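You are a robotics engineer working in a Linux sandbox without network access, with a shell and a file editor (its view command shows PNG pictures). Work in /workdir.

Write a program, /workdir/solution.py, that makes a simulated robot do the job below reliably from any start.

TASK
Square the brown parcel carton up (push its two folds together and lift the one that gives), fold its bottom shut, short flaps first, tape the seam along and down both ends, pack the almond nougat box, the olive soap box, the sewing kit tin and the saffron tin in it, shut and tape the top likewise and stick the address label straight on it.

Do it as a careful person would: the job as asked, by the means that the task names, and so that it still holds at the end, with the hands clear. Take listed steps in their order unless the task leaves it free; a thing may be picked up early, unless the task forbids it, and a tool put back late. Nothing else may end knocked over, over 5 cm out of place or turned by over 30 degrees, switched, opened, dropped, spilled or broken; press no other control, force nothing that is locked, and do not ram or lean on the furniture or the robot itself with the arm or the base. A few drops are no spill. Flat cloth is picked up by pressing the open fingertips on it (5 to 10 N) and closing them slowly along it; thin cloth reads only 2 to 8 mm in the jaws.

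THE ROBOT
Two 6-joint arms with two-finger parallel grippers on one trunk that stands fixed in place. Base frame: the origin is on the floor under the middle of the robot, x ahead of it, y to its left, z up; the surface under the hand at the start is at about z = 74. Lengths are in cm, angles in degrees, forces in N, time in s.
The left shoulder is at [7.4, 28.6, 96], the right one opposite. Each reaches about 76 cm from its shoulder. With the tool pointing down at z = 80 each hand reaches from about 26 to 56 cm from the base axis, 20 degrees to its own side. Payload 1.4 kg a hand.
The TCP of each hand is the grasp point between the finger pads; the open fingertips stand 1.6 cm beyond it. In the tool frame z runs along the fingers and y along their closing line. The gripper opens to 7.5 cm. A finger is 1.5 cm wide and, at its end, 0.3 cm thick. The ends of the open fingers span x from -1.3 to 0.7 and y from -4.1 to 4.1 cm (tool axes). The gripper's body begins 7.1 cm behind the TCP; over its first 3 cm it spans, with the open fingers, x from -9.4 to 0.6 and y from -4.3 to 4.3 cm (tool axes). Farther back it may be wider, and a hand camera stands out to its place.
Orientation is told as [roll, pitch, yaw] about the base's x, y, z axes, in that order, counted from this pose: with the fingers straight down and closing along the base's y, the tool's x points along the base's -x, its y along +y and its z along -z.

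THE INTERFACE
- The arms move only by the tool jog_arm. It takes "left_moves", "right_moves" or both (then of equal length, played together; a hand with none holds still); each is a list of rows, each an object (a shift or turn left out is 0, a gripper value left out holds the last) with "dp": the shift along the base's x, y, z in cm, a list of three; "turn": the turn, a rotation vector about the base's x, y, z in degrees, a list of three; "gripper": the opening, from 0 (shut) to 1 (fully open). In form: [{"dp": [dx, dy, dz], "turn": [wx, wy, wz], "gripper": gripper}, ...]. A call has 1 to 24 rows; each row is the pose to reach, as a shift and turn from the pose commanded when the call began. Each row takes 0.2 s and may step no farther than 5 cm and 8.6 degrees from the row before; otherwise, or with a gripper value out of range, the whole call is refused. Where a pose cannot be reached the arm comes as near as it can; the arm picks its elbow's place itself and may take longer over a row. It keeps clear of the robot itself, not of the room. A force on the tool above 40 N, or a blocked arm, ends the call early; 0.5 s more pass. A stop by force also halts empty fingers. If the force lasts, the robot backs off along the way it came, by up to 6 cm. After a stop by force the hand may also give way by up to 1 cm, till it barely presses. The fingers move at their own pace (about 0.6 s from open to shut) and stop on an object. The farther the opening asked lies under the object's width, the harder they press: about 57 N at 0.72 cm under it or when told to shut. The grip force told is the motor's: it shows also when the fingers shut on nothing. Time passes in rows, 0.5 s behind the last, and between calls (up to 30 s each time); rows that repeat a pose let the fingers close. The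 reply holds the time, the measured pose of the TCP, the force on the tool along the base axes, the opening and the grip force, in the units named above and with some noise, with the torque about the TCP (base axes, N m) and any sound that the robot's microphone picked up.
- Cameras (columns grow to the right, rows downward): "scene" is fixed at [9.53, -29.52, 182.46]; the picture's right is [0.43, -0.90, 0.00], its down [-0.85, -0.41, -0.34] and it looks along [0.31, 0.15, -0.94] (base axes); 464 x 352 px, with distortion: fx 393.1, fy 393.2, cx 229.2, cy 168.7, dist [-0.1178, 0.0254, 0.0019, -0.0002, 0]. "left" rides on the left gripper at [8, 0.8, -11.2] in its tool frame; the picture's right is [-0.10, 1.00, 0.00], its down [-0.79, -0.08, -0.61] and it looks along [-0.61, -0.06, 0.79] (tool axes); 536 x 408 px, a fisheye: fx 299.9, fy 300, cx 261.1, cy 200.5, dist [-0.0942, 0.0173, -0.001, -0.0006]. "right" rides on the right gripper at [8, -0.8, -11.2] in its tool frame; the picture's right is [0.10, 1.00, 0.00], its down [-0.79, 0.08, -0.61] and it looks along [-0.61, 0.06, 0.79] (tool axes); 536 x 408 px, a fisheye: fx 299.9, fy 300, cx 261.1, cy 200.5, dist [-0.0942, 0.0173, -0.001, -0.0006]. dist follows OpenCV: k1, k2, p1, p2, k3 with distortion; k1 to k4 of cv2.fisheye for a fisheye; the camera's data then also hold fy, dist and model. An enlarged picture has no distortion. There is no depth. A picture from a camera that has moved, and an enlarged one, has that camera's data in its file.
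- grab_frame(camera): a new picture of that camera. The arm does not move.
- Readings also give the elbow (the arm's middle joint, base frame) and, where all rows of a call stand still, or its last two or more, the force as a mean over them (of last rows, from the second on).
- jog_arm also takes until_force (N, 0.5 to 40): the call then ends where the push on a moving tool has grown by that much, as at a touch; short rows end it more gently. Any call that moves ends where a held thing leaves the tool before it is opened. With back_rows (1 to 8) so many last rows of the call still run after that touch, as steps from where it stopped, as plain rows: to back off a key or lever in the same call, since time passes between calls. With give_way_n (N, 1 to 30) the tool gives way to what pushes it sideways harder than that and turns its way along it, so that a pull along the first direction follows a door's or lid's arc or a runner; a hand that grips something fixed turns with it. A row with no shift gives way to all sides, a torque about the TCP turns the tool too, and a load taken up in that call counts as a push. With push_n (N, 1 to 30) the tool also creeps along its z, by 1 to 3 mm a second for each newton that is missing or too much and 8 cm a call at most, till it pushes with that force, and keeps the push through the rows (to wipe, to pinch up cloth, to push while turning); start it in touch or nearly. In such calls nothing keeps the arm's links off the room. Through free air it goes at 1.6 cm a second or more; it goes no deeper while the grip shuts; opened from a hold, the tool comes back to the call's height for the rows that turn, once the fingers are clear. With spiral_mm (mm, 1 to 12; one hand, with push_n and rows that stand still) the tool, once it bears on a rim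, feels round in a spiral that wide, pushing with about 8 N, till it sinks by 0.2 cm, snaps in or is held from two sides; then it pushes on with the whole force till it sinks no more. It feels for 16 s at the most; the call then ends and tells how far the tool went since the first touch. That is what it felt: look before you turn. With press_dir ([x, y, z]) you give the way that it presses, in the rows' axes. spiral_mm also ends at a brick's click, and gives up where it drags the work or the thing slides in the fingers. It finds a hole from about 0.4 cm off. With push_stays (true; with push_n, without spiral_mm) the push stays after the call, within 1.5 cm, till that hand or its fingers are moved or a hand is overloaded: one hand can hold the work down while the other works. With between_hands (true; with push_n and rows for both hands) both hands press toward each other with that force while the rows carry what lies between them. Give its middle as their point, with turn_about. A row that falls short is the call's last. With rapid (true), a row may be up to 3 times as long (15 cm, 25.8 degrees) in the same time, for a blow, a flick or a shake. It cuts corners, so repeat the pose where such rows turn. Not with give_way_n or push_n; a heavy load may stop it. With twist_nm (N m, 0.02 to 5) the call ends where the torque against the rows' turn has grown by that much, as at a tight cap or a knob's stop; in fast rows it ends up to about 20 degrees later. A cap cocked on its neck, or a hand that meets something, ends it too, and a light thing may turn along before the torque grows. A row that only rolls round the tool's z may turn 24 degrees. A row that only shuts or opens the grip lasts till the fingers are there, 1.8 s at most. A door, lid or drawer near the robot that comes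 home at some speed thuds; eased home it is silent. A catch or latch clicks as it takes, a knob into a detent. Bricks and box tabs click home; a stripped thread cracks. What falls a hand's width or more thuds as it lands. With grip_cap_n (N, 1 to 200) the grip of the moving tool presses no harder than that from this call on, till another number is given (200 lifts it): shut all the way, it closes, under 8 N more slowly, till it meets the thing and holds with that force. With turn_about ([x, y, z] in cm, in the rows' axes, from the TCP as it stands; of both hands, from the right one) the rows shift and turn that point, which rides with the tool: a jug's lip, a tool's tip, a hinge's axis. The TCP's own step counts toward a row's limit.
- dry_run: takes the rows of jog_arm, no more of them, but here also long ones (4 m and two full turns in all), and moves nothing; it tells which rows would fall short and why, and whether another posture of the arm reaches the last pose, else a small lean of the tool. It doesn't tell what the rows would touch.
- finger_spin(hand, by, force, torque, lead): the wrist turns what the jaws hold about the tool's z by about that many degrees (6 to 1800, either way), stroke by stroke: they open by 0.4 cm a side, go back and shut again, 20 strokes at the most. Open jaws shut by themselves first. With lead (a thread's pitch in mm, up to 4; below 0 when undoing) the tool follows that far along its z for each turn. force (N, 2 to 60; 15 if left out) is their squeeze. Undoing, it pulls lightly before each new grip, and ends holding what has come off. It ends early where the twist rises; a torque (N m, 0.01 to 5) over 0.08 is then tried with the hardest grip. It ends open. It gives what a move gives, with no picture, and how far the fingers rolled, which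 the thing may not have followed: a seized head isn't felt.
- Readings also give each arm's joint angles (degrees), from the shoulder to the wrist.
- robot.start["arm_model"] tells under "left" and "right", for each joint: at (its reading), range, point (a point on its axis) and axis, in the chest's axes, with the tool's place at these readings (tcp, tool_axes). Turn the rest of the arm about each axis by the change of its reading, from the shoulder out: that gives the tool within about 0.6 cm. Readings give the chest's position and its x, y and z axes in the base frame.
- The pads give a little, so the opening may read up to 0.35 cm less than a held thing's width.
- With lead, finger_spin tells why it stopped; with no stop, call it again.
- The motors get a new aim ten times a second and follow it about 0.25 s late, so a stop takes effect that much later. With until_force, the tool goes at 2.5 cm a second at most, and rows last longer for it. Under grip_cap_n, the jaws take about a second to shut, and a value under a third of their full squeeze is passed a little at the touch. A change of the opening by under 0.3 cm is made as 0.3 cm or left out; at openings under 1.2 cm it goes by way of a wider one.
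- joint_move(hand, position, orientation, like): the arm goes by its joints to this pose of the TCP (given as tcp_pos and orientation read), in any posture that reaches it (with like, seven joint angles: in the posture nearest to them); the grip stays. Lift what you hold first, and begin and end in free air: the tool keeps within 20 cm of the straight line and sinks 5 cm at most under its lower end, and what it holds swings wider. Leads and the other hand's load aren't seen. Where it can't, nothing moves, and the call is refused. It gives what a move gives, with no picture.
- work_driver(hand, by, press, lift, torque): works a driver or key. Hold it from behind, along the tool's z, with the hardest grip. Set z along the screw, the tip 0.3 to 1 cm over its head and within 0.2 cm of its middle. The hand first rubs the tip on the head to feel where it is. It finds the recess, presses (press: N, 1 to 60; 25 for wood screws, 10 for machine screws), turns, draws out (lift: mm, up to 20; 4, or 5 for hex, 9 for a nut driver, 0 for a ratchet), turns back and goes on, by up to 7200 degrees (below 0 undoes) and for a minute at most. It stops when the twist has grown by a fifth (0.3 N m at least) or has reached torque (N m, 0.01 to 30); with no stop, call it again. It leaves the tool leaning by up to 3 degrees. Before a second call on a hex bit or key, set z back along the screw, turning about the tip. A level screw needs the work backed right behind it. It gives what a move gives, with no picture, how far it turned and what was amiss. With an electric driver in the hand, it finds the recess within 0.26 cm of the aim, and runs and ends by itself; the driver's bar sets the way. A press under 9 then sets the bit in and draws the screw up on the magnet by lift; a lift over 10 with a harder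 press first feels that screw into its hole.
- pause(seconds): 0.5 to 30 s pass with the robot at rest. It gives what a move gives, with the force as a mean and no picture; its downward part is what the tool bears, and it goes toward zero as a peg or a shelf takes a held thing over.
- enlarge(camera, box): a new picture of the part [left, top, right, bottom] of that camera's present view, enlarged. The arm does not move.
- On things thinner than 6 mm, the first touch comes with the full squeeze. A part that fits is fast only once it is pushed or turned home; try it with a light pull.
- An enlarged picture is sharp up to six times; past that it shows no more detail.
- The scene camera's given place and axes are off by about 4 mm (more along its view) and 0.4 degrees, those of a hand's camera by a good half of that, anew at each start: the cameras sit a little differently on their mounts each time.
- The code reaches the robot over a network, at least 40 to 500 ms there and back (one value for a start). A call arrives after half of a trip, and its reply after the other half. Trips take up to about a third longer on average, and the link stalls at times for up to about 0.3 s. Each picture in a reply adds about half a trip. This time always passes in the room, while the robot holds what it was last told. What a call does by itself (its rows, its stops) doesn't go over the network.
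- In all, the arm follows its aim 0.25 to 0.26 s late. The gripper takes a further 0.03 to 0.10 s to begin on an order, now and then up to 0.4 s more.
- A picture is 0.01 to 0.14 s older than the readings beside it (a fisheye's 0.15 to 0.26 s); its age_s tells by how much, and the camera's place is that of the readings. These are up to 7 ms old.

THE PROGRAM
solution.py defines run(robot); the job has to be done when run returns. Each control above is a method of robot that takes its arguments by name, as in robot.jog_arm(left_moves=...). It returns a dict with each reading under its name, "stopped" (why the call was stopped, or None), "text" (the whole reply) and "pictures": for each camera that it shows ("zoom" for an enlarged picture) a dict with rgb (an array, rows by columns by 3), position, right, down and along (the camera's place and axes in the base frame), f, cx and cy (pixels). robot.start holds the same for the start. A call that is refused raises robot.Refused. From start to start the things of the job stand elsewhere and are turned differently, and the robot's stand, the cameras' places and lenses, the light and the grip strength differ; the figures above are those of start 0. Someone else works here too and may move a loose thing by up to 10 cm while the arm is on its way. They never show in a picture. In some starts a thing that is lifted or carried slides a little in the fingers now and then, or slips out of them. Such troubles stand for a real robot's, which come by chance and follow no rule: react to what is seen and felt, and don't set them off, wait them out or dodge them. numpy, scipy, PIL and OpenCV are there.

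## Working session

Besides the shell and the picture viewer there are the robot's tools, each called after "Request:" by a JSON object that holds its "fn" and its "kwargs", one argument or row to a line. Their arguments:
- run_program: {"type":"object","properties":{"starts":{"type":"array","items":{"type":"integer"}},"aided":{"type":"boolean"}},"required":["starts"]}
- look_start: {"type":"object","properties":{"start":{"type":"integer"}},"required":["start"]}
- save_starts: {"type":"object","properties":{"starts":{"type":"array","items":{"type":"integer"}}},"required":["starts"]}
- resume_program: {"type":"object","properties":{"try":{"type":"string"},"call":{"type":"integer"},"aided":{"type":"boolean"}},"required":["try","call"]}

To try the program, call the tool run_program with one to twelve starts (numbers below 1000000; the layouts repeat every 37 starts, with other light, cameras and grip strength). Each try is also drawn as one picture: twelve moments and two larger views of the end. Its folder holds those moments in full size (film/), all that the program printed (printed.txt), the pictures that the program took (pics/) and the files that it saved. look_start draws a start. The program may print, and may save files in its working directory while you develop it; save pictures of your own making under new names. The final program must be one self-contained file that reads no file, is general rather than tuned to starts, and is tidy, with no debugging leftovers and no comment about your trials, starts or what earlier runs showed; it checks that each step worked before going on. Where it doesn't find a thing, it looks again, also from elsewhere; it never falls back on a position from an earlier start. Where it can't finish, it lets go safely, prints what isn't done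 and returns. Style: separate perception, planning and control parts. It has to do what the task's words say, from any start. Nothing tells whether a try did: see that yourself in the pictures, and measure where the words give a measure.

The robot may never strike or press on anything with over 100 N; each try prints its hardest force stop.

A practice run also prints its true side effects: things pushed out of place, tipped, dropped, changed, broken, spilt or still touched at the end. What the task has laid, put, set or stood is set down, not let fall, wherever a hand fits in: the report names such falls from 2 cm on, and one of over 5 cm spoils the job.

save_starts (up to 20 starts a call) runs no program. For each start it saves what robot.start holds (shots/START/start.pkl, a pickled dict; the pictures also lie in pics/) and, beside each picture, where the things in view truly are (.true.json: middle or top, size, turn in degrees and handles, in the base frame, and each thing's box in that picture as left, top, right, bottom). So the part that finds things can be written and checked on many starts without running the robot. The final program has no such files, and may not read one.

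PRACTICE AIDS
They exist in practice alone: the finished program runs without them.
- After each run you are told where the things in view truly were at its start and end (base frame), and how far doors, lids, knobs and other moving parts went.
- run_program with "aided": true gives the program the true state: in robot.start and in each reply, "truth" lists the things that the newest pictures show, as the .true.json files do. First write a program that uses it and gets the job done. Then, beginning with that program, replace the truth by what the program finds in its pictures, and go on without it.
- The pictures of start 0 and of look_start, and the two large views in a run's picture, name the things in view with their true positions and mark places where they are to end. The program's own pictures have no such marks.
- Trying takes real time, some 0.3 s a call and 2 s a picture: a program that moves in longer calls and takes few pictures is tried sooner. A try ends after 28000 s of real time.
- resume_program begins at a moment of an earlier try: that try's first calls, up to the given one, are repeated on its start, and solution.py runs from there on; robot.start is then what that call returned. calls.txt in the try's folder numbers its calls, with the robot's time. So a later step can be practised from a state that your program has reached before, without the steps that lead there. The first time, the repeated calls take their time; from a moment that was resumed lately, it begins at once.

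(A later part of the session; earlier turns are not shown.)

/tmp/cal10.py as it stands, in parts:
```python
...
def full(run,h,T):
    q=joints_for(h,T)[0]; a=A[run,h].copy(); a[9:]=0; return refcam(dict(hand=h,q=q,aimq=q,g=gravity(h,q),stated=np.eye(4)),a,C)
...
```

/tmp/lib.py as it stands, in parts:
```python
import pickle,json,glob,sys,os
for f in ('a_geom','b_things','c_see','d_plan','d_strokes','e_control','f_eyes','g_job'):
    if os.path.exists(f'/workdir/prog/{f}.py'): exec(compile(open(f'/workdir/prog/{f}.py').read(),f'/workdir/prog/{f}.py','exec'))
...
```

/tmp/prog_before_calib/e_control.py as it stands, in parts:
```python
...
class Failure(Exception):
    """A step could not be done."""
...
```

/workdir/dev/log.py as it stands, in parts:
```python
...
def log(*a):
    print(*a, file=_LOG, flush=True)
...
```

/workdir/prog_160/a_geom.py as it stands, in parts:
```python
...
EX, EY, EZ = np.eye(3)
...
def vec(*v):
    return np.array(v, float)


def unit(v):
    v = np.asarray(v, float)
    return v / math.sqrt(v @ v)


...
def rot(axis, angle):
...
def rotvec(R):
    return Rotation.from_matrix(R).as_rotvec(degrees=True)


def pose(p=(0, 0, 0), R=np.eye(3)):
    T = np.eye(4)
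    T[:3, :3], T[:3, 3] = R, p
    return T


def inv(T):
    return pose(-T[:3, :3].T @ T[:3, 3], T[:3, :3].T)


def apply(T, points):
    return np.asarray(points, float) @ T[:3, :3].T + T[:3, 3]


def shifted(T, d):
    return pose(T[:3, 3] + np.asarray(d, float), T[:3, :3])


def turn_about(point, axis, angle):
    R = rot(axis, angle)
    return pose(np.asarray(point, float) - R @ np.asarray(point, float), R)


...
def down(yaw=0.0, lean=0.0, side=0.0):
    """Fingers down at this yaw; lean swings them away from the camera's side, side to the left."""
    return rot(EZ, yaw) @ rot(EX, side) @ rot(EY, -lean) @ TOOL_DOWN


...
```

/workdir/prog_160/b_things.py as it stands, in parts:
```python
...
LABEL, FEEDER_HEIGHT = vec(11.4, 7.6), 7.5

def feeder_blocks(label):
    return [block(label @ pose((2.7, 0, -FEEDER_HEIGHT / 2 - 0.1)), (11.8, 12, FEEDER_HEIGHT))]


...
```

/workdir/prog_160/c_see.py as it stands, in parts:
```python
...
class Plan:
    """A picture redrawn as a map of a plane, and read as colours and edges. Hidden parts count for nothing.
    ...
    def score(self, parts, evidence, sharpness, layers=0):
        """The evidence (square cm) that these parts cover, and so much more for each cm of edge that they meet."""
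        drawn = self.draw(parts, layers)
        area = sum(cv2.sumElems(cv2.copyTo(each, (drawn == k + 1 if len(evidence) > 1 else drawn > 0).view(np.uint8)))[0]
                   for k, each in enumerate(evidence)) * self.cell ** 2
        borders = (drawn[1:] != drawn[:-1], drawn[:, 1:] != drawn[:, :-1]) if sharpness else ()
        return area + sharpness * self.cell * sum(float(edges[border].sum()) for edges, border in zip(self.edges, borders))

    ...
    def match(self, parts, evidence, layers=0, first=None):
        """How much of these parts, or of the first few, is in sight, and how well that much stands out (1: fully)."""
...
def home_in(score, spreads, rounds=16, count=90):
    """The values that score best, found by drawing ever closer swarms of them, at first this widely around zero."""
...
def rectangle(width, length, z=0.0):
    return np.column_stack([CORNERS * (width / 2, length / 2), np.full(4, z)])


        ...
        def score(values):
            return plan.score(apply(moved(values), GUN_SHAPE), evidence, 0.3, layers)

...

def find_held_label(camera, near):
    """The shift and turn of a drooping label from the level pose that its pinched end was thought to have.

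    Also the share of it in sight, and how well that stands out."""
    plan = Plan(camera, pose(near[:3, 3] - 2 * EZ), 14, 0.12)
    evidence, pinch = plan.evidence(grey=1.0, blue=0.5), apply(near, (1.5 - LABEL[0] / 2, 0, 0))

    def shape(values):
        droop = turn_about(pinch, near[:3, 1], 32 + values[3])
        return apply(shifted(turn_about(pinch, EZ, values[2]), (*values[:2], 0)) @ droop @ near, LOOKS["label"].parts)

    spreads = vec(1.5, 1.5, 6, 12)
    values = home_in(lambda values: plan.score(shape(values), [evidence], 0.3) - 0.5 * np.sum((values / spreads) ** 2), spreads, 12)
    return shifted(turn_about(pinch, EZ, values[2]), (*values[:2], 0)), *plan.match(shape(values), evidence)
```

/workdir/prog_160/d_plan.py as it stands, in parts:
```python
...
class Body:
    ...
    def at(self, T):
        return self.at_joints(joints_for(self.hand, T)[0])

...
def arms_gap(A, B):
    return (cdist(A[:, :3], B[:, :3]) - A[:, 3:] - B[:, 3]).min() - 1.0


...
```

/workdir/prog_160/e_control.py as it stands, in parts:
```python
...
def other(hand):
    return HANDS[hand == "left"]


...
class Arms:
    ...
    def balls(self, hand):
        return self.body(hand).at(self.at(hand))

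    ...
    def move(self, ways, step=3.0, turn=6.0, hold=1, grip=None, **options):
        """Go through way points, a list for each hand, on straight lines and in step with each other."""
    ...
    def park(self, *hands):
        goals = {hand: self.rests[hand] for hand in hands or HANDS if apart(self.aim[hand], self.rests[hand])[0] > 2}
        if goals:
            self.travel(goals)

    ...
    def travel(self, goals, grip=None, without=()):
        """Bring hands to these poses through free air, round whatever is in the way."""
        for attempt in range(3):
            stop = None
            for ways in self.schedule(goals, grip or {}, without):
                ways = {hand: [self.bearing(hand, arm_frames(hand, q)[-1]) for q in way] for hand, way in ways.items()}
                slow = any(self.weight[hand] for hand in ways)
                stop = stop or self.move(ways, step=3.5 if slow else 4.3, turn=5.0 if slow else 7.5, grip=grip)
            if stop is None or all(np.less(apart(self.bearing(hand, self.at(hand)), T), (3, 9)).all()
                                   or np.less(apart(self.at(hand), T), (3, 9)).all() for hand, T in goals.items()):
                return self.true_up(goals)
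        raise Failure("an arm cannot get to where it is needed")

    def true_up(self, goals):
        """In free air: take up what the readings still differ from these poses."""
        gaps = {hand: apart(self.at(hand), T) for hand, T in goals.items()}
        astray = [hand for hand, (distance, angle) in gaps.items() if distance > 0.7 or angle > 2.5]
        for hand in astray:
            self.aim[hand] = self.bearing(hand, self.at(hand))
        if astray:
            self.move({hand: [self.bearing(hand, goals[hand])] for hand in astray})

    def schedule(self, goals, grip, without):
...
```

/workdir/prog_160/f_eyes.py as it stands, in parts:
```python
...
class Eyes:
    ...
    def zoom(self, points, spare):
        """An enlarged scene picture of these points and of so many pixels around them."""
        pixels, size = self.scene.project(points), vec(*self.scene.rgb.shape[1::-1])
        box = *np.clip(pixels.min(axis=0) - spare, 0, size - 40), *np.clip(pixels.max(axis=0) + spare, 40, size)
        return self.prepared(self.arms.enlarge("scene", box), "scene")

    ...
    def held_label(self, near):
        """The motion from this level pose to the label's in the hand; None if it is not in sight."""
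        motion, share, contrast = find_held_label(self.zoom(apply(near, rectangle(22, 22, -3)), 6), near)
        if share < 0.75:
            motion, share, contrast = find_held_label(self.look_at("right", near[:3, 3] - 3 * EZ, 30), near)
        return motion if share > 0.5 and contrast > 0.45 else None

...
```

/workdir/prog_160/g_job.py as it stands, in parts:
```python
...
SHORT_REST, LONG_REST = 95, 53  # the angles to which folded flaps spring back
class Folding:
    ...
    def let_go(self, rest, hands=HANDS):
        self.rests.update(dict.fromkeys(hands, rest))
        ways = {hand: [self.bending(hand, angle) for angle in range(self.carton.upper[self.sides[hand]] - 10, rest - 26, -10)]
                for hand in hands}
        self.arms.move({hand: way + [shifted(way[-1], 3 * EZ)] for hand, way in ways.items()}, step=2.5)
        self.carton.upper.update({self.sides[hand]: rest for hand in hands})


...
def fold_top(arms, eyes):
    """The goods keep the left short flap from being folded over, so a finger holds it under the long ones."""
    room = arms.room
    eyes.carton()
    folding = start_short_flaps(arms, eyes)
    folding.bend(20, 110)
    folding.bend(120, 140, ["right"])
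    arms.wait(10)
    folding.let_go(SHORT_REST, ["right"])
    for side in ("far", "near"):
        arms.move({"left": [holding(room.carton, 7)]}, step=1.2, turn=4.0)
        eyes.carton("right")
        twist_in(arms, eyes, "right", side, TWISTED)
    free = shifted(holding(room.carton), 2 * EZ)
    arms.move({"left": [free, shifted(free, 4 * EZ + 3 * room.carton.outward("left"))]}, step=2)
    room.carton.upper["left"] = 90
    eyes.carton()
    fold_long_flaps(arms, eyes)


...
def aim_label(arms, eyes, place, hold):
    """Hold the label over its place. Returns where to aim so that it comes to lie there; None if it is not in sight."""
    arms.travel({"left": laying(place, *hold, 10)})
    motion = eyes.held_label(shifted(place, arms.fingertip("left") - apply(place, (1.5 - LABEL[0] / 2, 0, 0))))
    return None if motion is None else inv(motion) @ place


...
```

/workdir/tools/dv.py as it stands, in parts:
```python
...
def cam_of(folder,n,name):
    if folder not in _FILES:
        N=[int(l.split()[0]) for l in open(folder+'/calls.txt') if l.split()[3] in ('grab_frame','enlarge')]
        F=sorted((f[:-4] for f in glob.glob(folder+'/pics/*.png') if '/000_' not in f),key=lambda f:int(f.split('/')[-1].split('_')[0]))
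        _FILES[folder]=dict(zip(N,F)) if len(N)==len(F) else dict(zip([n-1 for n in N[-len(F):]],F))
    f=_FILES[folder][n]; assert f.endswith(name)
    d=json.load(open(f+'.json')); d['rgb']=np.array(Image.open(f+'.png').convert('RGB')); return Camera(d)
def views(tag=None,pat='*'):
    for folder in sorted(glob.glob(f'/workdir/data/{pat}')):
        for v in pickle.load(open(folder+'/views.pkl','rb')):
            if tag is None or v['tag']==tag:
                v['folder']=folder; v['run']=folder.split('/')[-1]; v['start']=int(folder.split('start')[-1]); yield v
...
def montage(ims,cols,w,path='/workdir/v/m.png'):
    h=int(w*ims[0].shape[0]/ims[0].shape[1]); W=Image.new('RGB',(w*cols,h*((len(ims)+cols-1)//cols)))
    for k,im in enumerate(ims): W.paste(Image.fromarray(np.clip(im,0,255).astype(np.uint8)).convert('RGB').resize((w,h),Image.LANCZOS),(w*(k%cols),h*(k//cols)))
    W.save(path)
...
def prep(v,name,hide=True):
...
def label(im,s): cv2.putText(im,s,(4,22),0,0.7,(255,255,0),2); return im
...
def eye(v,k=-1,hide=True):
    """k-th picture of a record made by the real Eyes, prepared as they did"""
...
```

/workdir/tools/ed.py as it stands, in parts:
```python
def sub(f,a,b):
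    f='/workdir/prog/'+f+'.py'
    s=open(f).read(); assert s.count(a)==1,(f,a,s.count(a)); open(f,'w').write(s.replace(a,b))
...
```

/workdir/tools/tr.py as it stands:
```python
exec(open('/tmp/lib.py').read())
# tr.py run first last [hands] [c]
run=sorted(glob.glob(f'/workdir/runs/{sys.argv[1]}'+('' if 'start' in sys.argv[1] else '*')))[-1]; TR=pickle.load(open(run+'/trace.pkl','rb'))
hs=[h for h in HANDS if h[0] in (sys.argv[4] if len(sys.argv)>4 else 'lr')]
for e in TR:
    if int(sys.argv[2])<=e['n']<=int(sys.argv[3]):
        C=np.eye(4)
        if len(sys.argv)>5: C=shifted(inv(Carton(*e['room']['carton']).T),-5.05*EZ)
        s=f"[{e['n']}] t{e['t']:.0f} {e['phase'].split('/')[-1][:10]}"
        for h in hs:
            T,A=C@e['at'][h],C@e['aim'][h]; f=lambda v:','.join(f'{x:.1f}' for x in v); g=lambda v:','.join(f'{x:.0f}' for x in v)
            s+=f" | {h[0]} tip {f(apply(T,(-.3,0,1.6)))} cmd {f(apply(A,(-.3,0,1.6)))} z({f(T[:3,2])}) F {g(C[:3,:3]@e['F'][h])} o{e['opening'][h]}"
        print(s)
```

```bash
cd /workdir; export OMP_NUM_THREADS=1 OPENBLAS_NUM_THREADS=1; python3 - <<'E'
exec(open('/workdir/tools/ed.py').read())
import re
s=open('/workdir/prog/c_see.py').read()
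i=s.index('def find_held_label')
s=s[:i]+'''def find_held_label(camera, near, across):
    """The shift and turn of a drooping label from the level pose that it was thought to take when laid down.

    The jaws close on it along across. Also returns the share of it in sight, and how well that stands out."""
    plan = Plan(camera, pose(near[:3, 3] - 2 * EZ), 14, 0.12)
    evidence, pinch = plan.evidence(grey=1.0, blue=0.5), apply(near, (1.5 - LABEL[0] / 2, 0, 0))
    hinge = np.cross(EZ, across * np.sign(across[2]))
    slant = rot(unit(hinge), math.degrees(math.asin(np.linalg.norm(hinge)))) @ near[:3, :3]

    def shape(values):
        x, y, turn, pitch, roll, droop = values
        return apply(pose(pinch + (x, y, 0), slant @ rot(EZ, turn) @ rot(EY, pitch) @ rot(EX, roll)), drooping_label(15 + droop))

    spreads = vec(1.5, 1.5, 8, 6, 6, 15)
    values = home_in(lambda values: plan.score(shape(values), [evidence], 0.3) - 0.5 * np.sum((values / spreads) ** 2), spreads, 14)
    return shifted(turn_about(pinch, EZ, values[2]), (*values[:2], 0)), *plan.match(shape(values), evidence)


'''
open('/workdir/prog/c_see.py','w').write(s)
sub('b_things','def feeder_blocks(label):','''def drooping_label(droop):
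    """The label as strips, from where it is pinched, 1.5 cm from its end. Its far end hangs down by this angle."""
    lengths, slopes = np.r_[1.5, np.full(4, (LABEL[0] - 1.5) / 4)], np.radians(droop * vec(0, 0.33, 0.75, 0.95, 1))
    steps = lengths[:, None] * np.column_stack([np.cos(slopes), 0 * slopes, -np.sin(slopes)])
    spine, side = np.cumsum([-1.5 * EX, *steps], axis=0), LABEL[1] / 2 * EY
    return np.stack([spine[:-1] - side, spine[1:] - side, spine[1:] + side, spine[:-1] + side], axis=1)


def feeder_blocks(label):''')
sub('f_eyes','''        motion, share, contrast = find_held_label(self.zoom(apply(near, rectangle(22, 22, -3)), 6), near)''','''        across = self.arms.at("left")[:3, 1]
        motion, share, contrast = find_held_label(self.zoom(apply(near, rectangle(22, 22, -3)), 6), near, across)''')
sub('f_eyes','''near[:3, 3] - 3 * EZ, 30), near)''','''near[:3, 3] - 3 * EZ, 30), near, across)''')
sub('g_job','''    folding.let_go(SHORT_REST, ["right"])
''','''    folding.let_go(SHORT_REST, ["right"])
    arms.park("right")
''')
E
tail -c 300 prog_160/c_see.py | cat -A | tail -4 | cut -c1-80; head -5 tools/lib.py | cut -c1-200
cat > /tmp/lab3.py <<'E'
exec(open('/workdir/tools/dv.py').read())
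import re,sys
V=[v for v in views('held_label') if v['result'] is not None and int(v['run'][:3])>=134]
for v in V[int(sys.argv[1])::2]:
    run=v['run']; txt=open(f'/workdir/runs/{run}/log.txt').read()
    m=re.findall(r'stuck_label \[(.*?)\] (-?\d+)(?: true \[.*?\] (-?\d+) tilt 0)?',txt)
    if not m: continue
    err=float(m[-1][2] or m[-1][1]); old=rotvec(v['result'][:3,:3])[2]
    name=v['pics'][-1][1]; cam=eye(v) if 'bias' in v['before'] else prep(v,name); near=v['args'][0]
    M,sh,co=find_held_label(cam,near,v['at']['left'][:3,1]); new=rotvec(M[:3,:3])[2]
    print(run,name,f'olderr {err:4.0f} newerr {old+err-new:5.1f} share {sh:.2f} {co:.2f} shift',((M@near)-(v['result']@near))[:2,3].round(1),'lay',m[-1][0],flush=True)
E
python3 /tmp/lab3.py 0 > /tmp/l0.txt 2>&1 & python3 /tmp/lab3.py 1 > /tmp/l1.txt 2>&1; wait; cat /tmp/l0.txt /tmp/l1.txt | sort | cut -c1-140
```

```text
$
    spreads = vec(1.5, 1.5, 6, 12)$
    values = home_in(lambda values: plan.score(shape(values), [evidence], 0.3) -
    return shifted(turn_about(pinch, EZ, values[2]), (*values[:2], 0)), *plan.ma
import pickle,json,glob,sys,os
for f in ('a_geom','b_things','c_see','d_plan','d_strokes','e_control','f_eyes','g_job'):
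    if os.path.exists(f'/workdir/prog/{f}.py'): exec(compile(open(f'/workdir/prog/{f}.py').read(),f'/workdir/prog/{f}.py','exec'))
np.set_printoptions(suppress=True, linewidth=200, precision=2)
def truth1(s,pat='*'):
134_start44 zoom olderr   -1 newerr  -1.5 share 0.87 0.75 shift [ 0.5 -0.2] lay -4.8, 0.3, 5.8
138_start35 zoom olderr   -0 newerr   0.0 share 0.89 0.80 shift [-0.  -0.1] lay -4.7, -0.3, 5.8
138_start54 zoom olderr   -0 newerr  -0.0 share 0.84 0.76 shift [-0.1 -0.1] lay -5.3, -0.2, 5.8
142_start1 zoom olderr   -1 newerr  -0.8 share 0.94 0.76 shift [-0. -0.] lay -4.5, 0.0, 5.8
142_start52 zoom olderr    2 newerr  -0.7 share 0.83 0.73 shift [-0.3 -0.2] lay -4.7, 0.4, 5.8
142_start8 zoom olderr    0 newerr  -1.6 share 0.87 0.79 shift [ 0.4 -0.1] lay -5.0, -0.0, 5.8
143_start11 zoom olderr   -1 newerr  -1.1 share 0.85 0.78 shift [ 0.3 -0.1] lay -5.0, 0.2, 5.8
143_start29 zoom olderr    0 newerr  -0.3 share 0.86 0.74 shift [ 0.3 -0. ] lay -4.1, -0.0, 5.8
143_start36 zoom olderr    0 newerr  -1.6 share 0.90 0.79 shift [ 0.3 -0. ] lay -5.3, 0.1, 5.8
144_start47 zoom olderr   -2 newerr   0.5 share 0.90 0.78 shift [0.1 0.2] lay -5.3, 0.4, 5.8
144_start66 zoom olderr    0 newerr  -0.8 share 0.84 0.78 shift [ 0.2 -0.1] lay -4.7, -0.1, 5.8
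145_start49 zoom olderr   -0 newerr   0.1 share 0.89 0.76 shift [-0.  0.] lay -5.1, -0.3, 5.8
145_start59 zoom olderr    7 newerr  -0.9 share 0.67 0.73 shift [1.  0.1] lay -4.6, 0.6, 5.8
147_start9 zoom olderr    1 newerr  -0.8 share 0.90 0.79 shift [0.9 0.4] lay -4.2, -0.3, 5.8
148_start16 zoom olderr    3 newerr   2.3 share 0.86 0.76 shift [ 0.3 -0.1] lay -4.8, -0.2, 5.8
148_start23 zoom olderr   -2 newerr  -0.7 share 0.88 0.78 shift [ 0.3 -0.1] lay -4.3, -0.6, 5.8
148_start26 zoom olderr   -0 newerr   0.1 share 0.86 0.75 shift [-0.  -0.1] lay -5.1, -0.0, 5.8
148_start27 zoom olderr   -3 newerr  -2.0 share 0.84 0.76 shift [ 0.3 -0. ] lay -4.8, -0.1, 5.8
148_start32 zoom olderr    1 newerr   0.6 share 0.86 0.78 shift [ 0.3 -0.1] lay -4.4, 0.1, 5.8
148_start33 zoom olderr    0 newerr   1.5 share 0.87 0.76 shift [0.3 0. ] lay -4.5, 0.2, 5.8
148_start34 zoom olderr   -3 newerr  -0.1 share 0.80 0.67 shift [ 0.2 -0.1] lay 3.5, -0.1, 5.8
148_start6 zoom olderr   -2 newerr  -0.3 share 0.88 0.78 shift [0.3 0. ] lay -4.9, 0.0, 5.8
149_start14 zoom olderr   -0 newerr   0.1 share 0.86 0.74 shift [-0.1 -0.1] lay -4.5, -0.1, 5.8
149_start17 zoom olderr   -1 newerr  -0.1 share 0.87 0.74 shift [ 0.4 -0.2] lay -5.7, 0.0, 5.8
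149_start18 zoom olderr   -1 newerr  -0.7 share 0.80 0.75 shift [0.3 0. ] lay -4.3, -0.4, 5.8
149_start19 zoom olderr   -0 newerr   0.6 share 0.90 0.72 shift [-0.1 -0.1] lay -4.2, 0.0, 5.8
149_start2 zoom olderr   -2 newerr   1.4 share 0.84 0.75 shift [ 0.1 -0.1] lay -4.2, -0.1, 5.8
149_start21 zoom olderr   -1 newerr  -0.4 share 0.85 0.80 shift [ 0.3 -0.1] lay -5.0, 0.0, 5.8
149_start5 zoom olderr   -1 newerr  -0.2 share 0.89 0.76 shift [-0.1  0. ] lay -4.8, -0.1, 5.8
149_start68 zoom olderr    0 newerr  -0.9 share 0.86 0.80 shift [0.3 0. ] lay -5.0, 0.1, 5.8
153_start0 zoom olderr   -0 newerr   0.3 share 0.88 0.77 shift [-0.  -0.1] lay -5.2, 0.1, 5.8
153_start24 zoom olderr   -0 newerr   0.4 share 0.91 0.79 shift [-0.  -0.1] lay -4.2, -0.0, 5.8
153_start25 zoom olderr   -0 newerr  -0.3 share 0.85 0.75 shift [ 0.3 -0.1] lay -4.8, -0.1, 5.8
153_start30 zoom olderr    1 newerr  -0.6 share 0.86 0.75 shift [ 0.3 -0.1] lay -4.9, -0.0, 5.8
153_start41 zoom olderr   -1 newerr   2.2 share 0.92 0.72 shift [-0.2  0.2] lay -3.9, 0.1, 5.8
153_start7 zoom olderr   -0 newerr  -1.1 share 0.87 0.76 shift [ 0.4 -0.1] lay -4.9, 0.1, 5.8
160_start223 zoom olderr   -0 newerr   0.0 share 0.92 0.78 shift [-0.  -0.1] lay -4.5, -0.3, 5.8
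160_start225 zoom olderr   -3 newerr  -1.3 share 0.91 0.78 shift [ 0.4 -0. ] lay -5.2, -0.3, 5.8
160_start232 zoom olderr   -6 newerr   0.7 share 0.89 0.69 shift [-0.3  1.4] lay -3.1, -1.6, 5.8
160_start234 zoom olderr   -0 newerr   3.3 share 0.90 0.53 shift [-0.2  0.5] lay -5.8, -1.6, 5.8
160_start235 zoom olderr   -6 newerr  -2.7 share 0.89 0.79 shift [ 0.3 -0. ] lay -4.6, -1.2, 5.8
160_start238 zoom olderr    0 newerr   0.3 share 0.88 0.75 shift [0. 0.] lay -5.1, 0.0, 5.8
160_start242 zoom olderr   -1 newerr  -0.8 share 0.90 0.75 shift [-0.  -0.1] lay -4.4, -0.1, 5.8
160_start249 right olderr   -5 newerr   0.1 share 0.86 0.70 shift [-0.3  0.5] lay -4.7, 0.8, 5.8
160_start250 zoom olderr   -2 newerr  -1.7 share 0.90 0.76 shift [-0.1 -0.1] lay -5.1, -0.1, 5.8
160_start255 zoom olderr    0 newerr   1.2 share 0.86 0.82 shift [0.2 0. ] lay -4.9, 0.6, 5.8
160_start256 zoom olderr   -2 newerr   0.4 share 0.84 0.79 shift [ 0.3 -0.1] lay -4.0, -0.1, 5.8
```

```bash
cd /workdir; ls runs/160_start234/film | tail -4; export OMP_NUM_THREADS=1; cat > /tmp/ends.py <<'E'
exec(open('/workdir/tools/dv.py').read())
import sys
ims=[]
for v in views('stuck_label',sys.argv[1]+'_*'):
    n,name=v['pics'][0]; cam=cam_of(v['folder'],n,name); ims.append(label(np.ascontiguousarray((255*(cam.rgb/255.)**0.75).astype(np.uint8)),v['run']))
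montage(ims,4,440)
E
python3 /tmp/ends.py 160
```

```text
08_1010s.png
09_1245s.png
10_1533s.png
11_1845s.png
```

View /workdir/v/m.png

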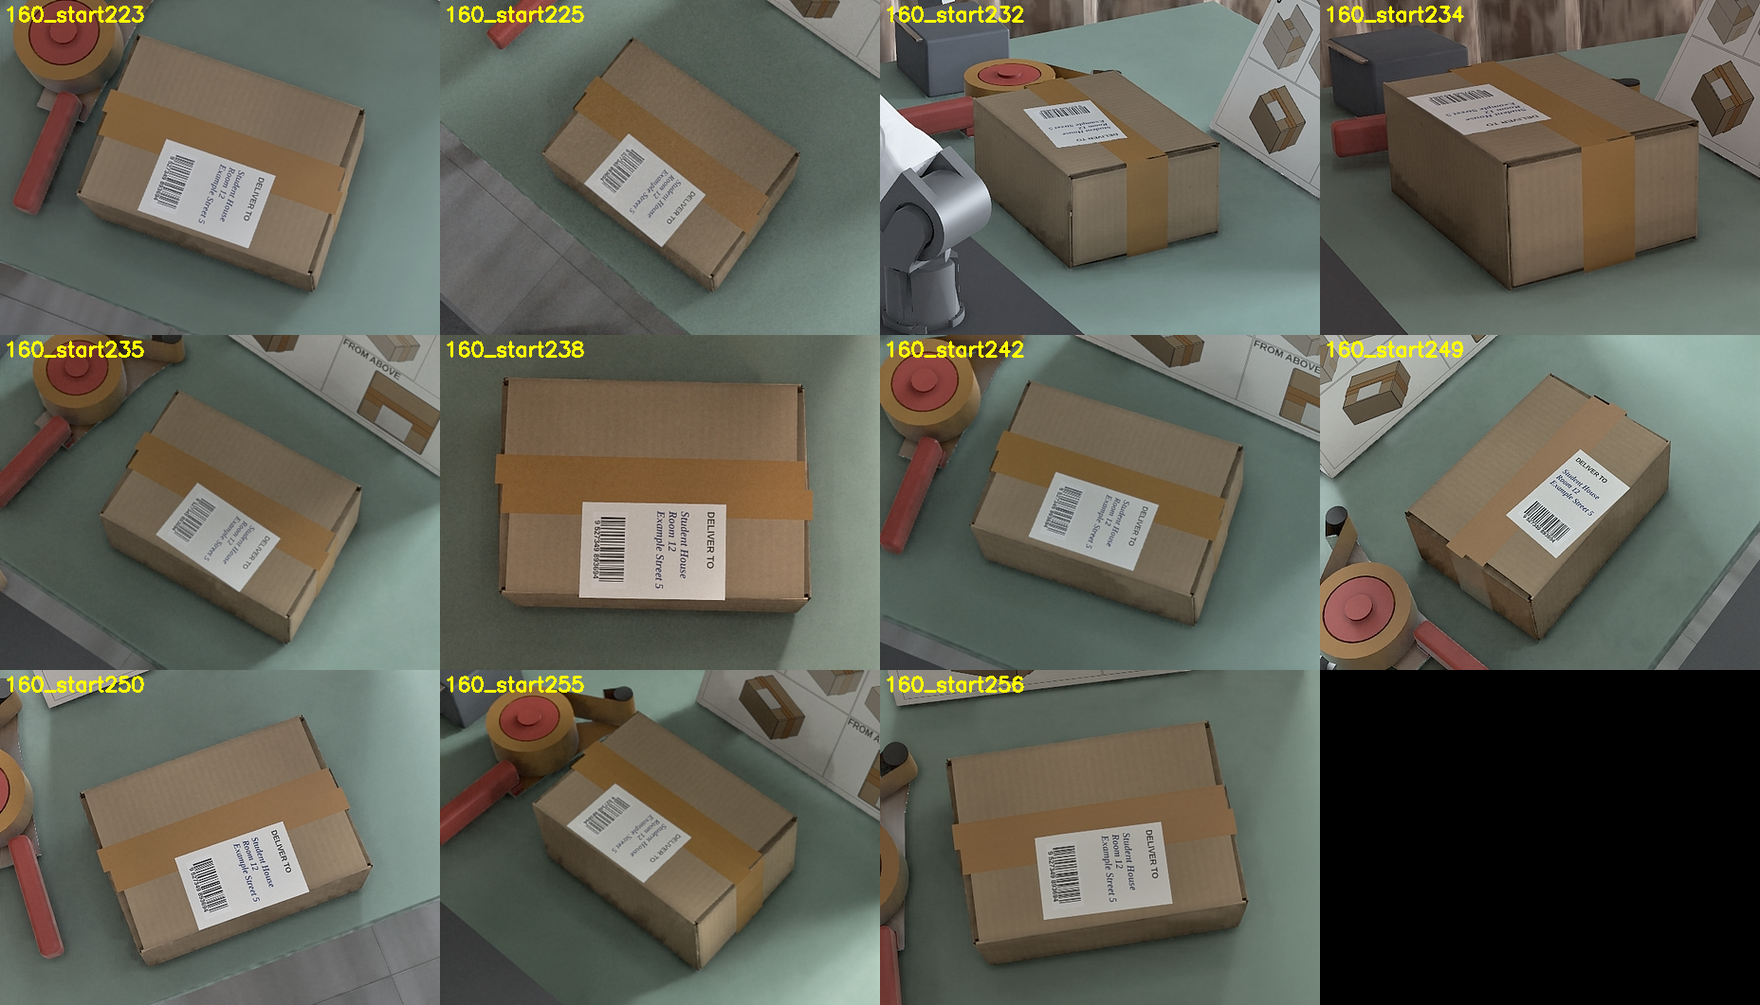

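View /workdir/runs/160_start234/film.png

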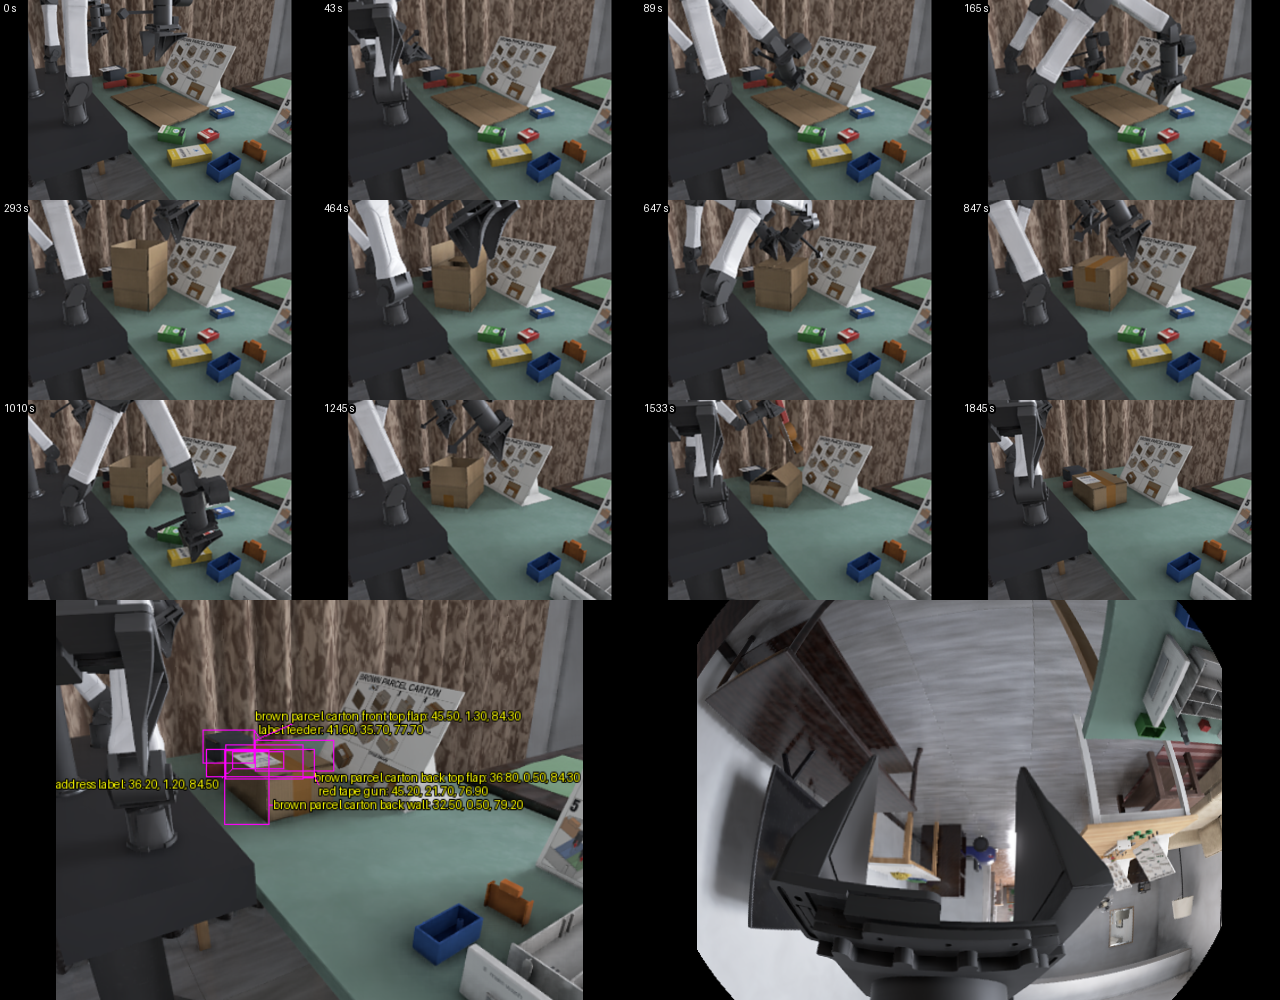

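```bash
cd /workdir; export OMP_NUM_THREADS=1 OPENBLAS_NUM_THREADS=1; python3 - <<'E'
exec(open('/workdir/tools/ed.py').read())
sub('g_job','''    return None if motion is None else inv(motion) @ place
''','''    return None if motion is None else inv(motion) @ place @ pose((0, 0.7, 0))  # it creeps aside as it is laid
''')
sub('e_control','''                return self.true_up(goals)
        raise Failure("an arm cannot get to where it is needed")
''','''                return self.true_up(goals)
            self.part(goals)
        raise Failure("an arm cannot get to where it is needed")

    def part(self, hands):
        """If the arms stand too close to pass each other, take these hands straight away from the other arm."""
        for hand in hands:
            away = max((unit(vec(*way)) for way in itertools.product((-1, 0, 1), (-1, 0, 1), (0.3, 1))),
                       key=lambda way: arms_gap(self.balls(hand) + (*(2 * way), 0), self.balls(other(hand))))
            if arms_gap(self.balls(hand), self.balls(other(hand))) < 2:
                self.move({hand: [shifted(self.aim[hand], 3 * away)]}, step=1.5)
''')
E
sed -n '/== 10/,/== 11/p' runs/160_start232/log.txt | cut -c1-170 | head -30; python3 tools/tr.py 160_start232 436 446 l | cut -c1-170; python3 tools/tr.py 160_start235 66 78 | cut -c1-220; sed -n '/    def balls/,/    def /p' prog/e_control.py
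```

```text
== 10 tape the top [432] t1280
  [434] close_look gun [41.7, 32.8] 0 no truth
  [436] close_look gun [42.0, 32.8] 0 no truth
  STOP 441 tape_seam/take_gun stopped in row 4 (left hand): the arm was blocked; the commanded pose is now the measured one
  [442] gun_grip [-9.7, -1.3, 0.2] -9.6
  [449] sight_roller no truth [2.2, 0.6, 0.3]
  [451] gun_grip [-9.3, -1.3, 0.2] -4.4
  [452] sight_roller no truth [0.2, -0.0, -0.0]
  HEARD 455 lay/roll snap, rip
  [461] sight_roller no truth [0.1, 0.2, 0.3]
  [463] sight_roller no truth None
  [465] sight_roller no truth None
  HEARD 471 last_wall/roll snap, rip, snap
  [480] gun_grip [-9.4, -1.2, 0.2] 35.9
  [483] gun_grip [-9.6, -1.2, 0.2] 43.5
  [494] carton taped [40.9, 4.6, -46.4, 90.0] moved [0.0, 0.1, 0.0] err [0.0, 0.0, 0.0] corner 90/90 tilt -1 dz 0 {} {}
  [494] seam_covered close=False True
  [498] taped () True
  [506] find gun [42.0, 32.4] -1 no truth cpu 8
== 11 stick the label on [506] t1461
[437] t1292 pick | l tip 31.6,31.1,75.3 cmd 31.5,31.1,75.3 z(0.0,-0.0,-1.0) F 1,0,2 o2.21
[438] t1296 swing_gun | l tip 38.0,30.9,96.7 cmd 39.9,31.0,98.8 z(0.4,-0.0,-0.9) F 1,0,-5 o2.18
[440] t1303 swing_gun | l tip 55.4,31.1,115.9 cmd 53.9,30.9,121.3 z(0.9,-0.0,0.4) F -2,0,-3 o2.21
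[441] t1305 take_gun | l tip 56.2,31.1,111.4 cmd 55.5,31.1,115.9 z(1.0,0.0,0.3) F 0,-0,-2 o2.18
[444] t1311 travel | l tip 55.9,16.7,116.8 cmd 55.6,16.7,120.6 z(0.7,-0.7,0.2) F -2,0,-5 o2.18
[446] t1318 travel | l tip 55.9,16.7,116.8 cmd 55.6,16.7,120.6 z(0.7,-0.7,0.2) F -2,1,-4 o2.18
[66] t159 pop | l tip 39.0,21.7,74.0 cmd 40.4,17.5,74.6 z(0.2,-0.0,-1.0) F 2,7,1 o0.0 | r tip 42.1,-19.0,76.7 cmd 42.0,-15.2,78.0 z(0.1,0.3,-1.0) F 2,-6,-1 o0.0
[67] t163 pop | l tip 42.7,14.5,74.0 cmd 42.7,10.6,75.6 z(0.2,-0.5,-0.9) F -1,8,3 o0.0 | r tip 42.3,-25.7,80.9 cmd 42.3,-22.8,81.5 z(0.1,0.3,-1.0) F 0,-6,-0 o0.0
[68] t164 pop | l tip 43.2,14.0,74.1 cmd 42.3,8.8,77.0 z(0.2,-0.5,-0.8) F 4,11,-1 o0.0 | r tip 42.3,-25.8,81.0 cmd 42.2,-20.1,82.1 z(0.1,0.2,-1.0) F -4,-13,2 o0.0
[69] t165 pop | l tip 43.1,14.0,74.2 cmd 41.7,8.2,77.8 z(0.2,-0.6,-0.8) F -4,15,0 o0.0 | r tip 42.6,-25.7,81.2 cmd 42.6,-18.3,81.8 z(0.1,0.0,-1.0) F -3,-16,2 o0.0
[70] t167 pop | l tip 43.0,13.5,74.6 cmd 41.1,7.7,78.6 z(0.2,-0.7,-0.7) F 3,18,-1 o0.0 | r tip 42.7,-24.8,81.5 cmd 42.9,-16.5,81.5 z(0.1,-0.0,-1.0) F -1,-17,6 o0.0
[71] t171 square_up | l tip 43.1,12.9,75.0 cmd 43.0,11.9,75.9 z(0.1,-0.7,-0.7) F -2,2,-0 o0.0 | r tip 43.8,-10.4,91.0 cmd 43.4,-9.3,88.8 z(0.4,-0.5,-0.7) F 4,4,5 o0.0
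[72] t173 square_up | l tip 43.1,13.9,75.8 cmd 43.1,13.9,75.8 z(0.1,-0.7,-0.7) F 1,0,1 o0.0 | r tip 43.7,-10.8,91.3 cmd 43.4,-9.3,88.8 z(0.4,-0.5,-0.7) F 1,-0,1 o0.0
[73] t176 press_over | l tip 43.1,14.5,75.5 cmd 43.1,13.9,75.8 z(0.1,-0.7,-0.7) F 0,2,-2 o0.0 | r tip 44.3,-2.6,87.4 cmd 43.5,1.6,80.9 z(0.7,-0.5,-0.5) F 1,2,9 o0.0
[75] t207 press_over | l tip 42.9,14.2,75.4 cmd 43.1,13.9,75.8 z(0.1,-0.7,-0.7) F -1,0,0 o0.0 | r tip 44.0,-25.0,97.7 cmd 43.4,-24.0,96.0 z(0.3,-0.4,-0.9) F 1,1,0 o0.0
[76] t212 travel | l tip 25.1,28.6,106.7 cmd 25.1,29.0,106.8 z(0.5,-0.0,-0.9) F -0,-0,-0 o0.0 | r tip 19.0,-52.0,106.8 cmd 18.6,-50.9,104.8 z(0.3,-0.5,-0.9) F 1,-2,1 o0.0
[77] t213 true_up | l tip 25.1,28.6,106.7 cmd 25.1,29.0,106.8 z(0.5,-0.0,-0.9) F 1,-1,-0 o0.0 | r tip 18.6,-50.9,104.9 cmd 18.6,-50.9,104.8 z(0.3,-0.4,-0.9) F 2,-0,2 o0.0
    def balls(self, hand):
        return self.body(hand).at(self.at(hand))

    def call(self, name, **arguments):
```

```bash
cd /workdir; sed -n '/== 4/,/== 5/p' runs/160_start256/log.txt runs/160_start249/log.txt | cut -c1-150; python3 tools/tr.py 160_start256 232 246 | cut -c1-220; sed -n 9,148p prog/g_job.py
```

```text
== 4 turn the carton over [221] t732
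  [229] carton turn_over [42.6, 5.0, -40.8, 0.0] moved [0.0, 1.0, -18.9] err [0.0, 0.0, 0.0] corner 90/90 tilt -1 dz 0 {} {}
  [229] bottom_up () False
  [234] carton slide_round [39.6, 3.9, -18.8, 0.0] moved [-1.9, 0.9, -1.8] err [0.0, 0.0, 0.0] corner 90/90 tilt -1 dz 0 {} {}
  route lacks right schedule/route 2.6 3
  STOP 240 stand_at/carry stopped in row 6 (right hand): the held thing left the tool; the commanded pose is now the measured one
  [248] carton turn_over [39.4, 6.0, -42.8, 90.0] moved [-0.5, 0.0, 0.1] err [0.0, 0.0, 0.0] corner 90/90 tilt -1 dz 0 {} {}
== 5 pack the almond nougat box [248] t827
== 4 turn the carton over [218] t678
  [227] carton turn_over [46.0, -2.7, -31.9, 0.0] moved [0.7, -0.2, -3.5] err [0.0, 0.0, 0.0] corner 90/90 tilt -1 dz 0 {} {}
  [227] bottom_up () False
  STOP 232 stand_at/carry stopped in row 4 (right hand): the held thing left the tool; the commanded pose is now the measured one
  [239] carton turn_over [41.0, -0.4, -51.8, 90.0] moved [-1.0, -0.4, 0.1] err [0.0, 0.0, 0.0] corner 90/90 tilt -1 dz 0 {} {}
== 5 pack the almond nougat box [239] t755
[232] t776 slide | l tip 45.4,18.4,82.8 cmd 45.5,18.4,82.8 z(0.3,-0.9,-0.4) F -1,-2,0 o0.0 | r tip 35.8,-11.2,82.5 cmd 35.6,-11.3,82.7 z(0.3,0.8,-0.6) F 1,0,-2 o0.0
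[233] t780 travel | l tip 24.5,35.2,104.9 cmd 24.3,35.3,104.8 z(0.5,0.1,-0.9) F 0,1,4 o0.0 | r tip 18.8,-50.8,104.7 cmd 18.6,-50.9,104.8 z(0.3,-0.4,-0.9) F 1,0,-2 o0.0
[235] t788 travel | l tip 24.5,35.2,104.9 cmd 24.3,35.3,104.8 z(0.5,0.1,-0.9) F -0,-0,1 o0.0 | r tip 18.7,-50.9,104.7 cmd 18.6,-50.9,104.8 z(0.3,-0.4,-0.9) F 0,-0,-1 o0.0
[237] t799 travel | l tip 24.5,35.2,104.9 cmd 24.3,35.3,104.8 z(0.5,0.1,-0.9) F -0,-0,1 o0.0 | r tip 25.0,9.9,91.5 cmd 24.8,9.8,91.0 z(0.9,0.0,-0.4) F 0,-1,1 o6.05
[238] t801 carry | l tip 24.5,35.2,104.9 cmd 24.3,35.3,104.8 z(0.5,0.1,-0.9) F 0,-1,-0 o0.0 | r tip 30.8,7.8,90.9 cmd 30.9,7.8,91.0 z(0.9,0.0,-0.4) F -0,2,-1 o6.05
[239] t806 carry | l tip 24.5,35.2,104.8 cmd 24.3,35.3,104.8 z(0.5,0.1,-0.9) F 1,0,0 o0.0 | r tip 30.9,7.8,91.3 cmd 30.9,7.8,91.0 z(0.9,0.0,-0.4) F 0,-0,-0 o1.84
[240] t808 carry | l tip 24.5,35.2,104.8 cmd 24.3,35.3,104.8 z(0.5,0.1,-0.9) F 0,-0,0 o0.0 | r tip 32.9,7.7,95.5 cmd 32.9,7.7,95.5 z(0.9,-0.0,-0.4) F -0,-0,1 o0.3
[241] t810 carry | l tip 24.5,35.2,104.8 cmd 24.3,35.3,104.8 z(0.5,0.1,-0.9) F -1,0,-1 o0.0 | r tip 32.9,7.7,95.5 cmd 32.9,7.7,95.5 z(0.9,-0.0,-0.4) F -0,2,-0 o0.3
[242] t816 carry | l tip 24.5,35.2,104.8 cmd 24.3,35.3,104.8 z(0.5,0.1,-0.9) F 0,-0,0 o0.0 | r tip 47.0,0.7,90.8 cmd 47.0,1.0,90.9 z(0.2,0.3,-0.9) F 5,4,1 o0.27
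[243] t817 carry | l tip 24.5,35.2,104.8 cmd 24.3,35.3,104.8 z(0.5,0.1,-0.9) F 0,-0,0 o0.0 | r tip 46.9,0.5,89.4 cmd 46.9,0.7,89.3 z(0.2,0.2,-0.9) F 1,1,-0 o0.27
[244] t819 carry | l tip 24.5,35.2,104.8 cmd 24.3,35.3,104.8 z(0.5,0.1,-0.9) F 0,0,0 o0.0 | r tip 46.9,0.5,89.4 cmd 46.9,0.7,89.3 z(0.2,0.2,-0.9) F 1,0,-0 o3.48
[245] t820 carry | l tip 24.5,35.2,104.8 cmd 24.3,35.3,104.8 z(0.5,0.1,-0.9) F 0,-1,-0 o0.0 | r tip 47.0,0.6,95.7 cmd 46.9,0.7,95.6 z(0.2,0.3,-0.9) F -4,-3,-2 o3.48
# --------------------------------------------------------------------------------------

def pop(arms, eyes, place, firmness):
    """Push the folds together, lift the right one and push on till the carton gives. Returns its left fold, or None."""
    room = arms.room
    stays = False
    for attempt in range(4):
        flat = room.poses["flat"]
        offset = plan_fold_hold(room, flat)
        arms.travel(beside_folds(flat, offset, 7), grip=dict.fromkeys(HANDS, 0))
        if stays or attempt == 3:
            break
        stays = eyes.flat_stays()
    yaw, left, place = yaw_of(flat[:3, 0]), apply(flat, (offset, FLAT / 2, 0)), place + offset * EX
    clear = left + max(TRUNK_FRONT + 2 - apply(flat, (-WALL / 2 - FLAP, -FLAT / 2, 0))[0], 0) * flat[:3, 0]

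    def held(share, force, lift, leans, first=clear):
        turned, at = yaw * (1 - share), first + share * (place - first)
        return squeezing(at, at + FLAT * unit(FLAT * heading(turned - 90) + lift * EZ), force, turned, leans, (2, 2 * (lift == 0)))

    arms.move(together([beside_folds(flat, offset, z) for z in (1.5, 0.7, 0, -0.7)]), step=1.5)
    slope = 14 + 4 * firmness
    for way in ([held(0, 0, 0, (0, 0), left), held(0, 9, 0, (0, 4), left)], [held(0, 9, 0, (0, 8)), held(0, 9, 3, (0, slope))],
                [held(share, 9, 7, (29 * share ** 2, slope)) for share in (0, 0.25, 0.5, 0.75, 1)]):
        arms.move(together(way), step=1.5, turn=4.0)
        if abs(arms.span() - FLAT) > 3:
            bears = arms.aim["right"][1, 3] - arms.at("right")[1, 3] > 0.9 and arms.fingertip("right")[2] > TABLE + 2
            return vec(*arms.fingertip("left")[:2], TABLE) if bears and abs(yaw) < 8 and 34 < arms.span() < FLAT else None
    widest = arms.span() + 0.06 * 9
    for force, leans in ((14, (33, 6)), (17, (38, -2)), (20, (42, -8)), (23, (45, -12)), (26, (47, -15)), (29, (49, -18)), (32, (51, -18))):
        stop = arms.move(together([held(1, force, 7.5, leans)]), step=2.0, turn=5.0, hold=0)
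        width = arms.span() + 0.06 * force
        if stop or arms.span() < 36:
            break
        if width < widest - 0.6:
            return place
        widest = max(widest, width)
    return None


def press_over(arms, left, first, seconds):
    """Press the tube's corner well past square and hold it there, since the creases spring back."""
    arms.move({"right": [unfolding(left, angle, 0)["right"] for angle in range(first, 151, 5)]}, step=2)
    arms.wait(seconds)
    back = [unfolding(left, angle, 0)["right"] for angle in range(140, 79, -10)]
    arms.move({"right": back + [shifted(back[-1], (0, -8, 6))]}, step=2)


def square_up(arms, eyes):
    room = arms.room
    make_room(arms, eyes)
    start, end = squaring_places(room)
    for attempt in range(4):
        left = pop(arms, eyes, start, attempt)
        if left is not None:
            break
        arms.move({hand: [shifted(arms.at(hand), 5 * EZ)] for hand in HANDS})
        eyes.flat()
    else:
        raise Failure("the flat carton does not give")
    room.take("flat")
    forces = [(28, 18), (33, 10), (40, 6), (50, 4)] + [(angle, 3 if angle < 90 else 1.5) for angle in range(55, 101, 5)]
    shift = vec(np.clip(left[0], end[0] - 3, end[0] + 3), *end[1:]) - left
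    arms.move(together([unfolding(left + np.clip((angle - 50) / 45, 0, 1) * shift, angle, force) for angle, force in forces]), step=2)
    left = left + shift
    off = shifted(arms.aim["left"], (0, 4, 2))
    arms.move({"left": [off, shifted(off, (-2, 5, 8)), pose((34, end[1] + 24, 97), down(0, 0, -20))]}, hold=0)
    press_over(arms, left, 105, 25)
    room.carton = Carton((end[0], end[1] - LONG / 2, 0, 0))
    for attempt in range(3):
        eyes.carton()
        corner = 90 - room.carton.skew
        if corner > 89.5 or attempt == 2:
            break
        left = vec(*room.carton.place[:2], TABLE) + (LONG + SHORT * cosd(corner)) / 2 * EY
        arms.travel({"right": shifted(unfolding(left, corner, 0)["right"], (0, -5, 3))})
        press_over(arms, left, int(corner), 45)
    if not 80 < corner < 105:
        raise Failure("the carton does not stay square")


# --------------------------------------------------------------------------------------
# Moving the carton
# --------------------------------------------------------------------------------------

def carry(arms, place):
    """Pinch the far flap, raise the carton by it if it lies, and stand it at this place."""
    room, lying = arms.room, arms.room.carton.place[3] < 45
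    cartons = glide(room.carton, place, 10 if lying else 5)
    before, *way, after = plan_carry(room, cartons, arms.balls("left")[SHOULDER])
    lifted = [arms.bearing("right", shifted(T, 0.8 * EZ), [(1.2 * EZ, carton.T[:3, 3])]) for T, carton in zip(way, cartons)]
    arms.make_way("right", [before, *way])
    arms.travel({"right": before}, grip={"right": 6.0})
    arms.move({"right": way[:1]}, step=1.5)
    if lying:
        arms.grip("right", 0, 4, hold=6)
        if arms.opening("right") < 0.15:
            arms.grip("right", 6.0)
            arms.move({"right": [before]})
            return
        arms.move({"right": lifted[1:4]}, step=1.2, turn=4.0)
    arms.grip("right", 0, 35, hold=5)
    arms.move({"right": lifted[3 * lying:]}, step=2.0, turn=4.0)
    arms.move({"right": [shifted(way[-1], -0.3 * EZ)]}, step=0.6)
    room.carton = cartons[-1]
    arms.grip("right", 3.5)
    arms.move({"right": [after]})


def stand_at(arms, eyes, place, leeway=1.0):
    for attempt in range(4):
        astray = arms.room.carton.place - place
        if max(np.hypot(*astray[:2]), abs(astray[2]) / 2) < leeway + 0.5 * attempt and astray[3] == 0:
            return
        carry(arms, place - (attempt > 0) * 0.5 * np.clip(astray, -3, 3) * (1, 1, 1, 0))
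        eyes.carton()
    if arms.room.carton.place[3] < 45:
        raise Failure("the carton does not stand up")


def swing_over(arms, aside):
    """Lift the carton between two fingertips, this far off its middle, so that it swings over; set it down on its side."""
    room, first = arms.room, arms.room.carton
    last = Carton(first.place * (1, 1, 0.5, 0) + (4, 0, 0, 0), 0, 90)
    last = last.moved(free_place(room, last, 2.5))
    start, end = apply(first.T, (-aside, 0, 0.2)), apply(last.T, (aside, 0, -0.2))
    aloft = vec(*end[:2], TABLE + 21)
    hold = plan_end_holds(room, [(start, first), (aloft, last), (end, last)])
    arms.travel(hold(start, first.yaw, 0, 3), grip=dict.fromkeys(HANDS, 0))
    arms.move(together([hold(start, first.yaw, force) for force in (0, 7, 15)] + [hold(start + 1.5 * EZ, first.yaw, 15)]),
              step=1.0, turn=3, grip_cap_n=200)
    if abs(arms.span() - LONG) > 2:
        arms.move(together([hold(start, first.yaw, 0), hold(start, first.yaw, 0, 4)]), step=1.2, turn=3)
    else:
        arms.move(together([hold(aloft + 0.7 * (start - aloft) * (1, 1, 0), first.yaw, 15), hold(aloft, last.yaw, 15)]), step=1.2, hold=3)
        arms.move(together([hold(end + 3 * EZ, last.yaw, 15), hold(end, last.yaw, 15)]), step=1.0)
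        arms.move(together([hold(end, last.yaw, 0), hold(end, last.yaw, 0, 3)]), step=1.2, turn=3)
        room.carton = last
```

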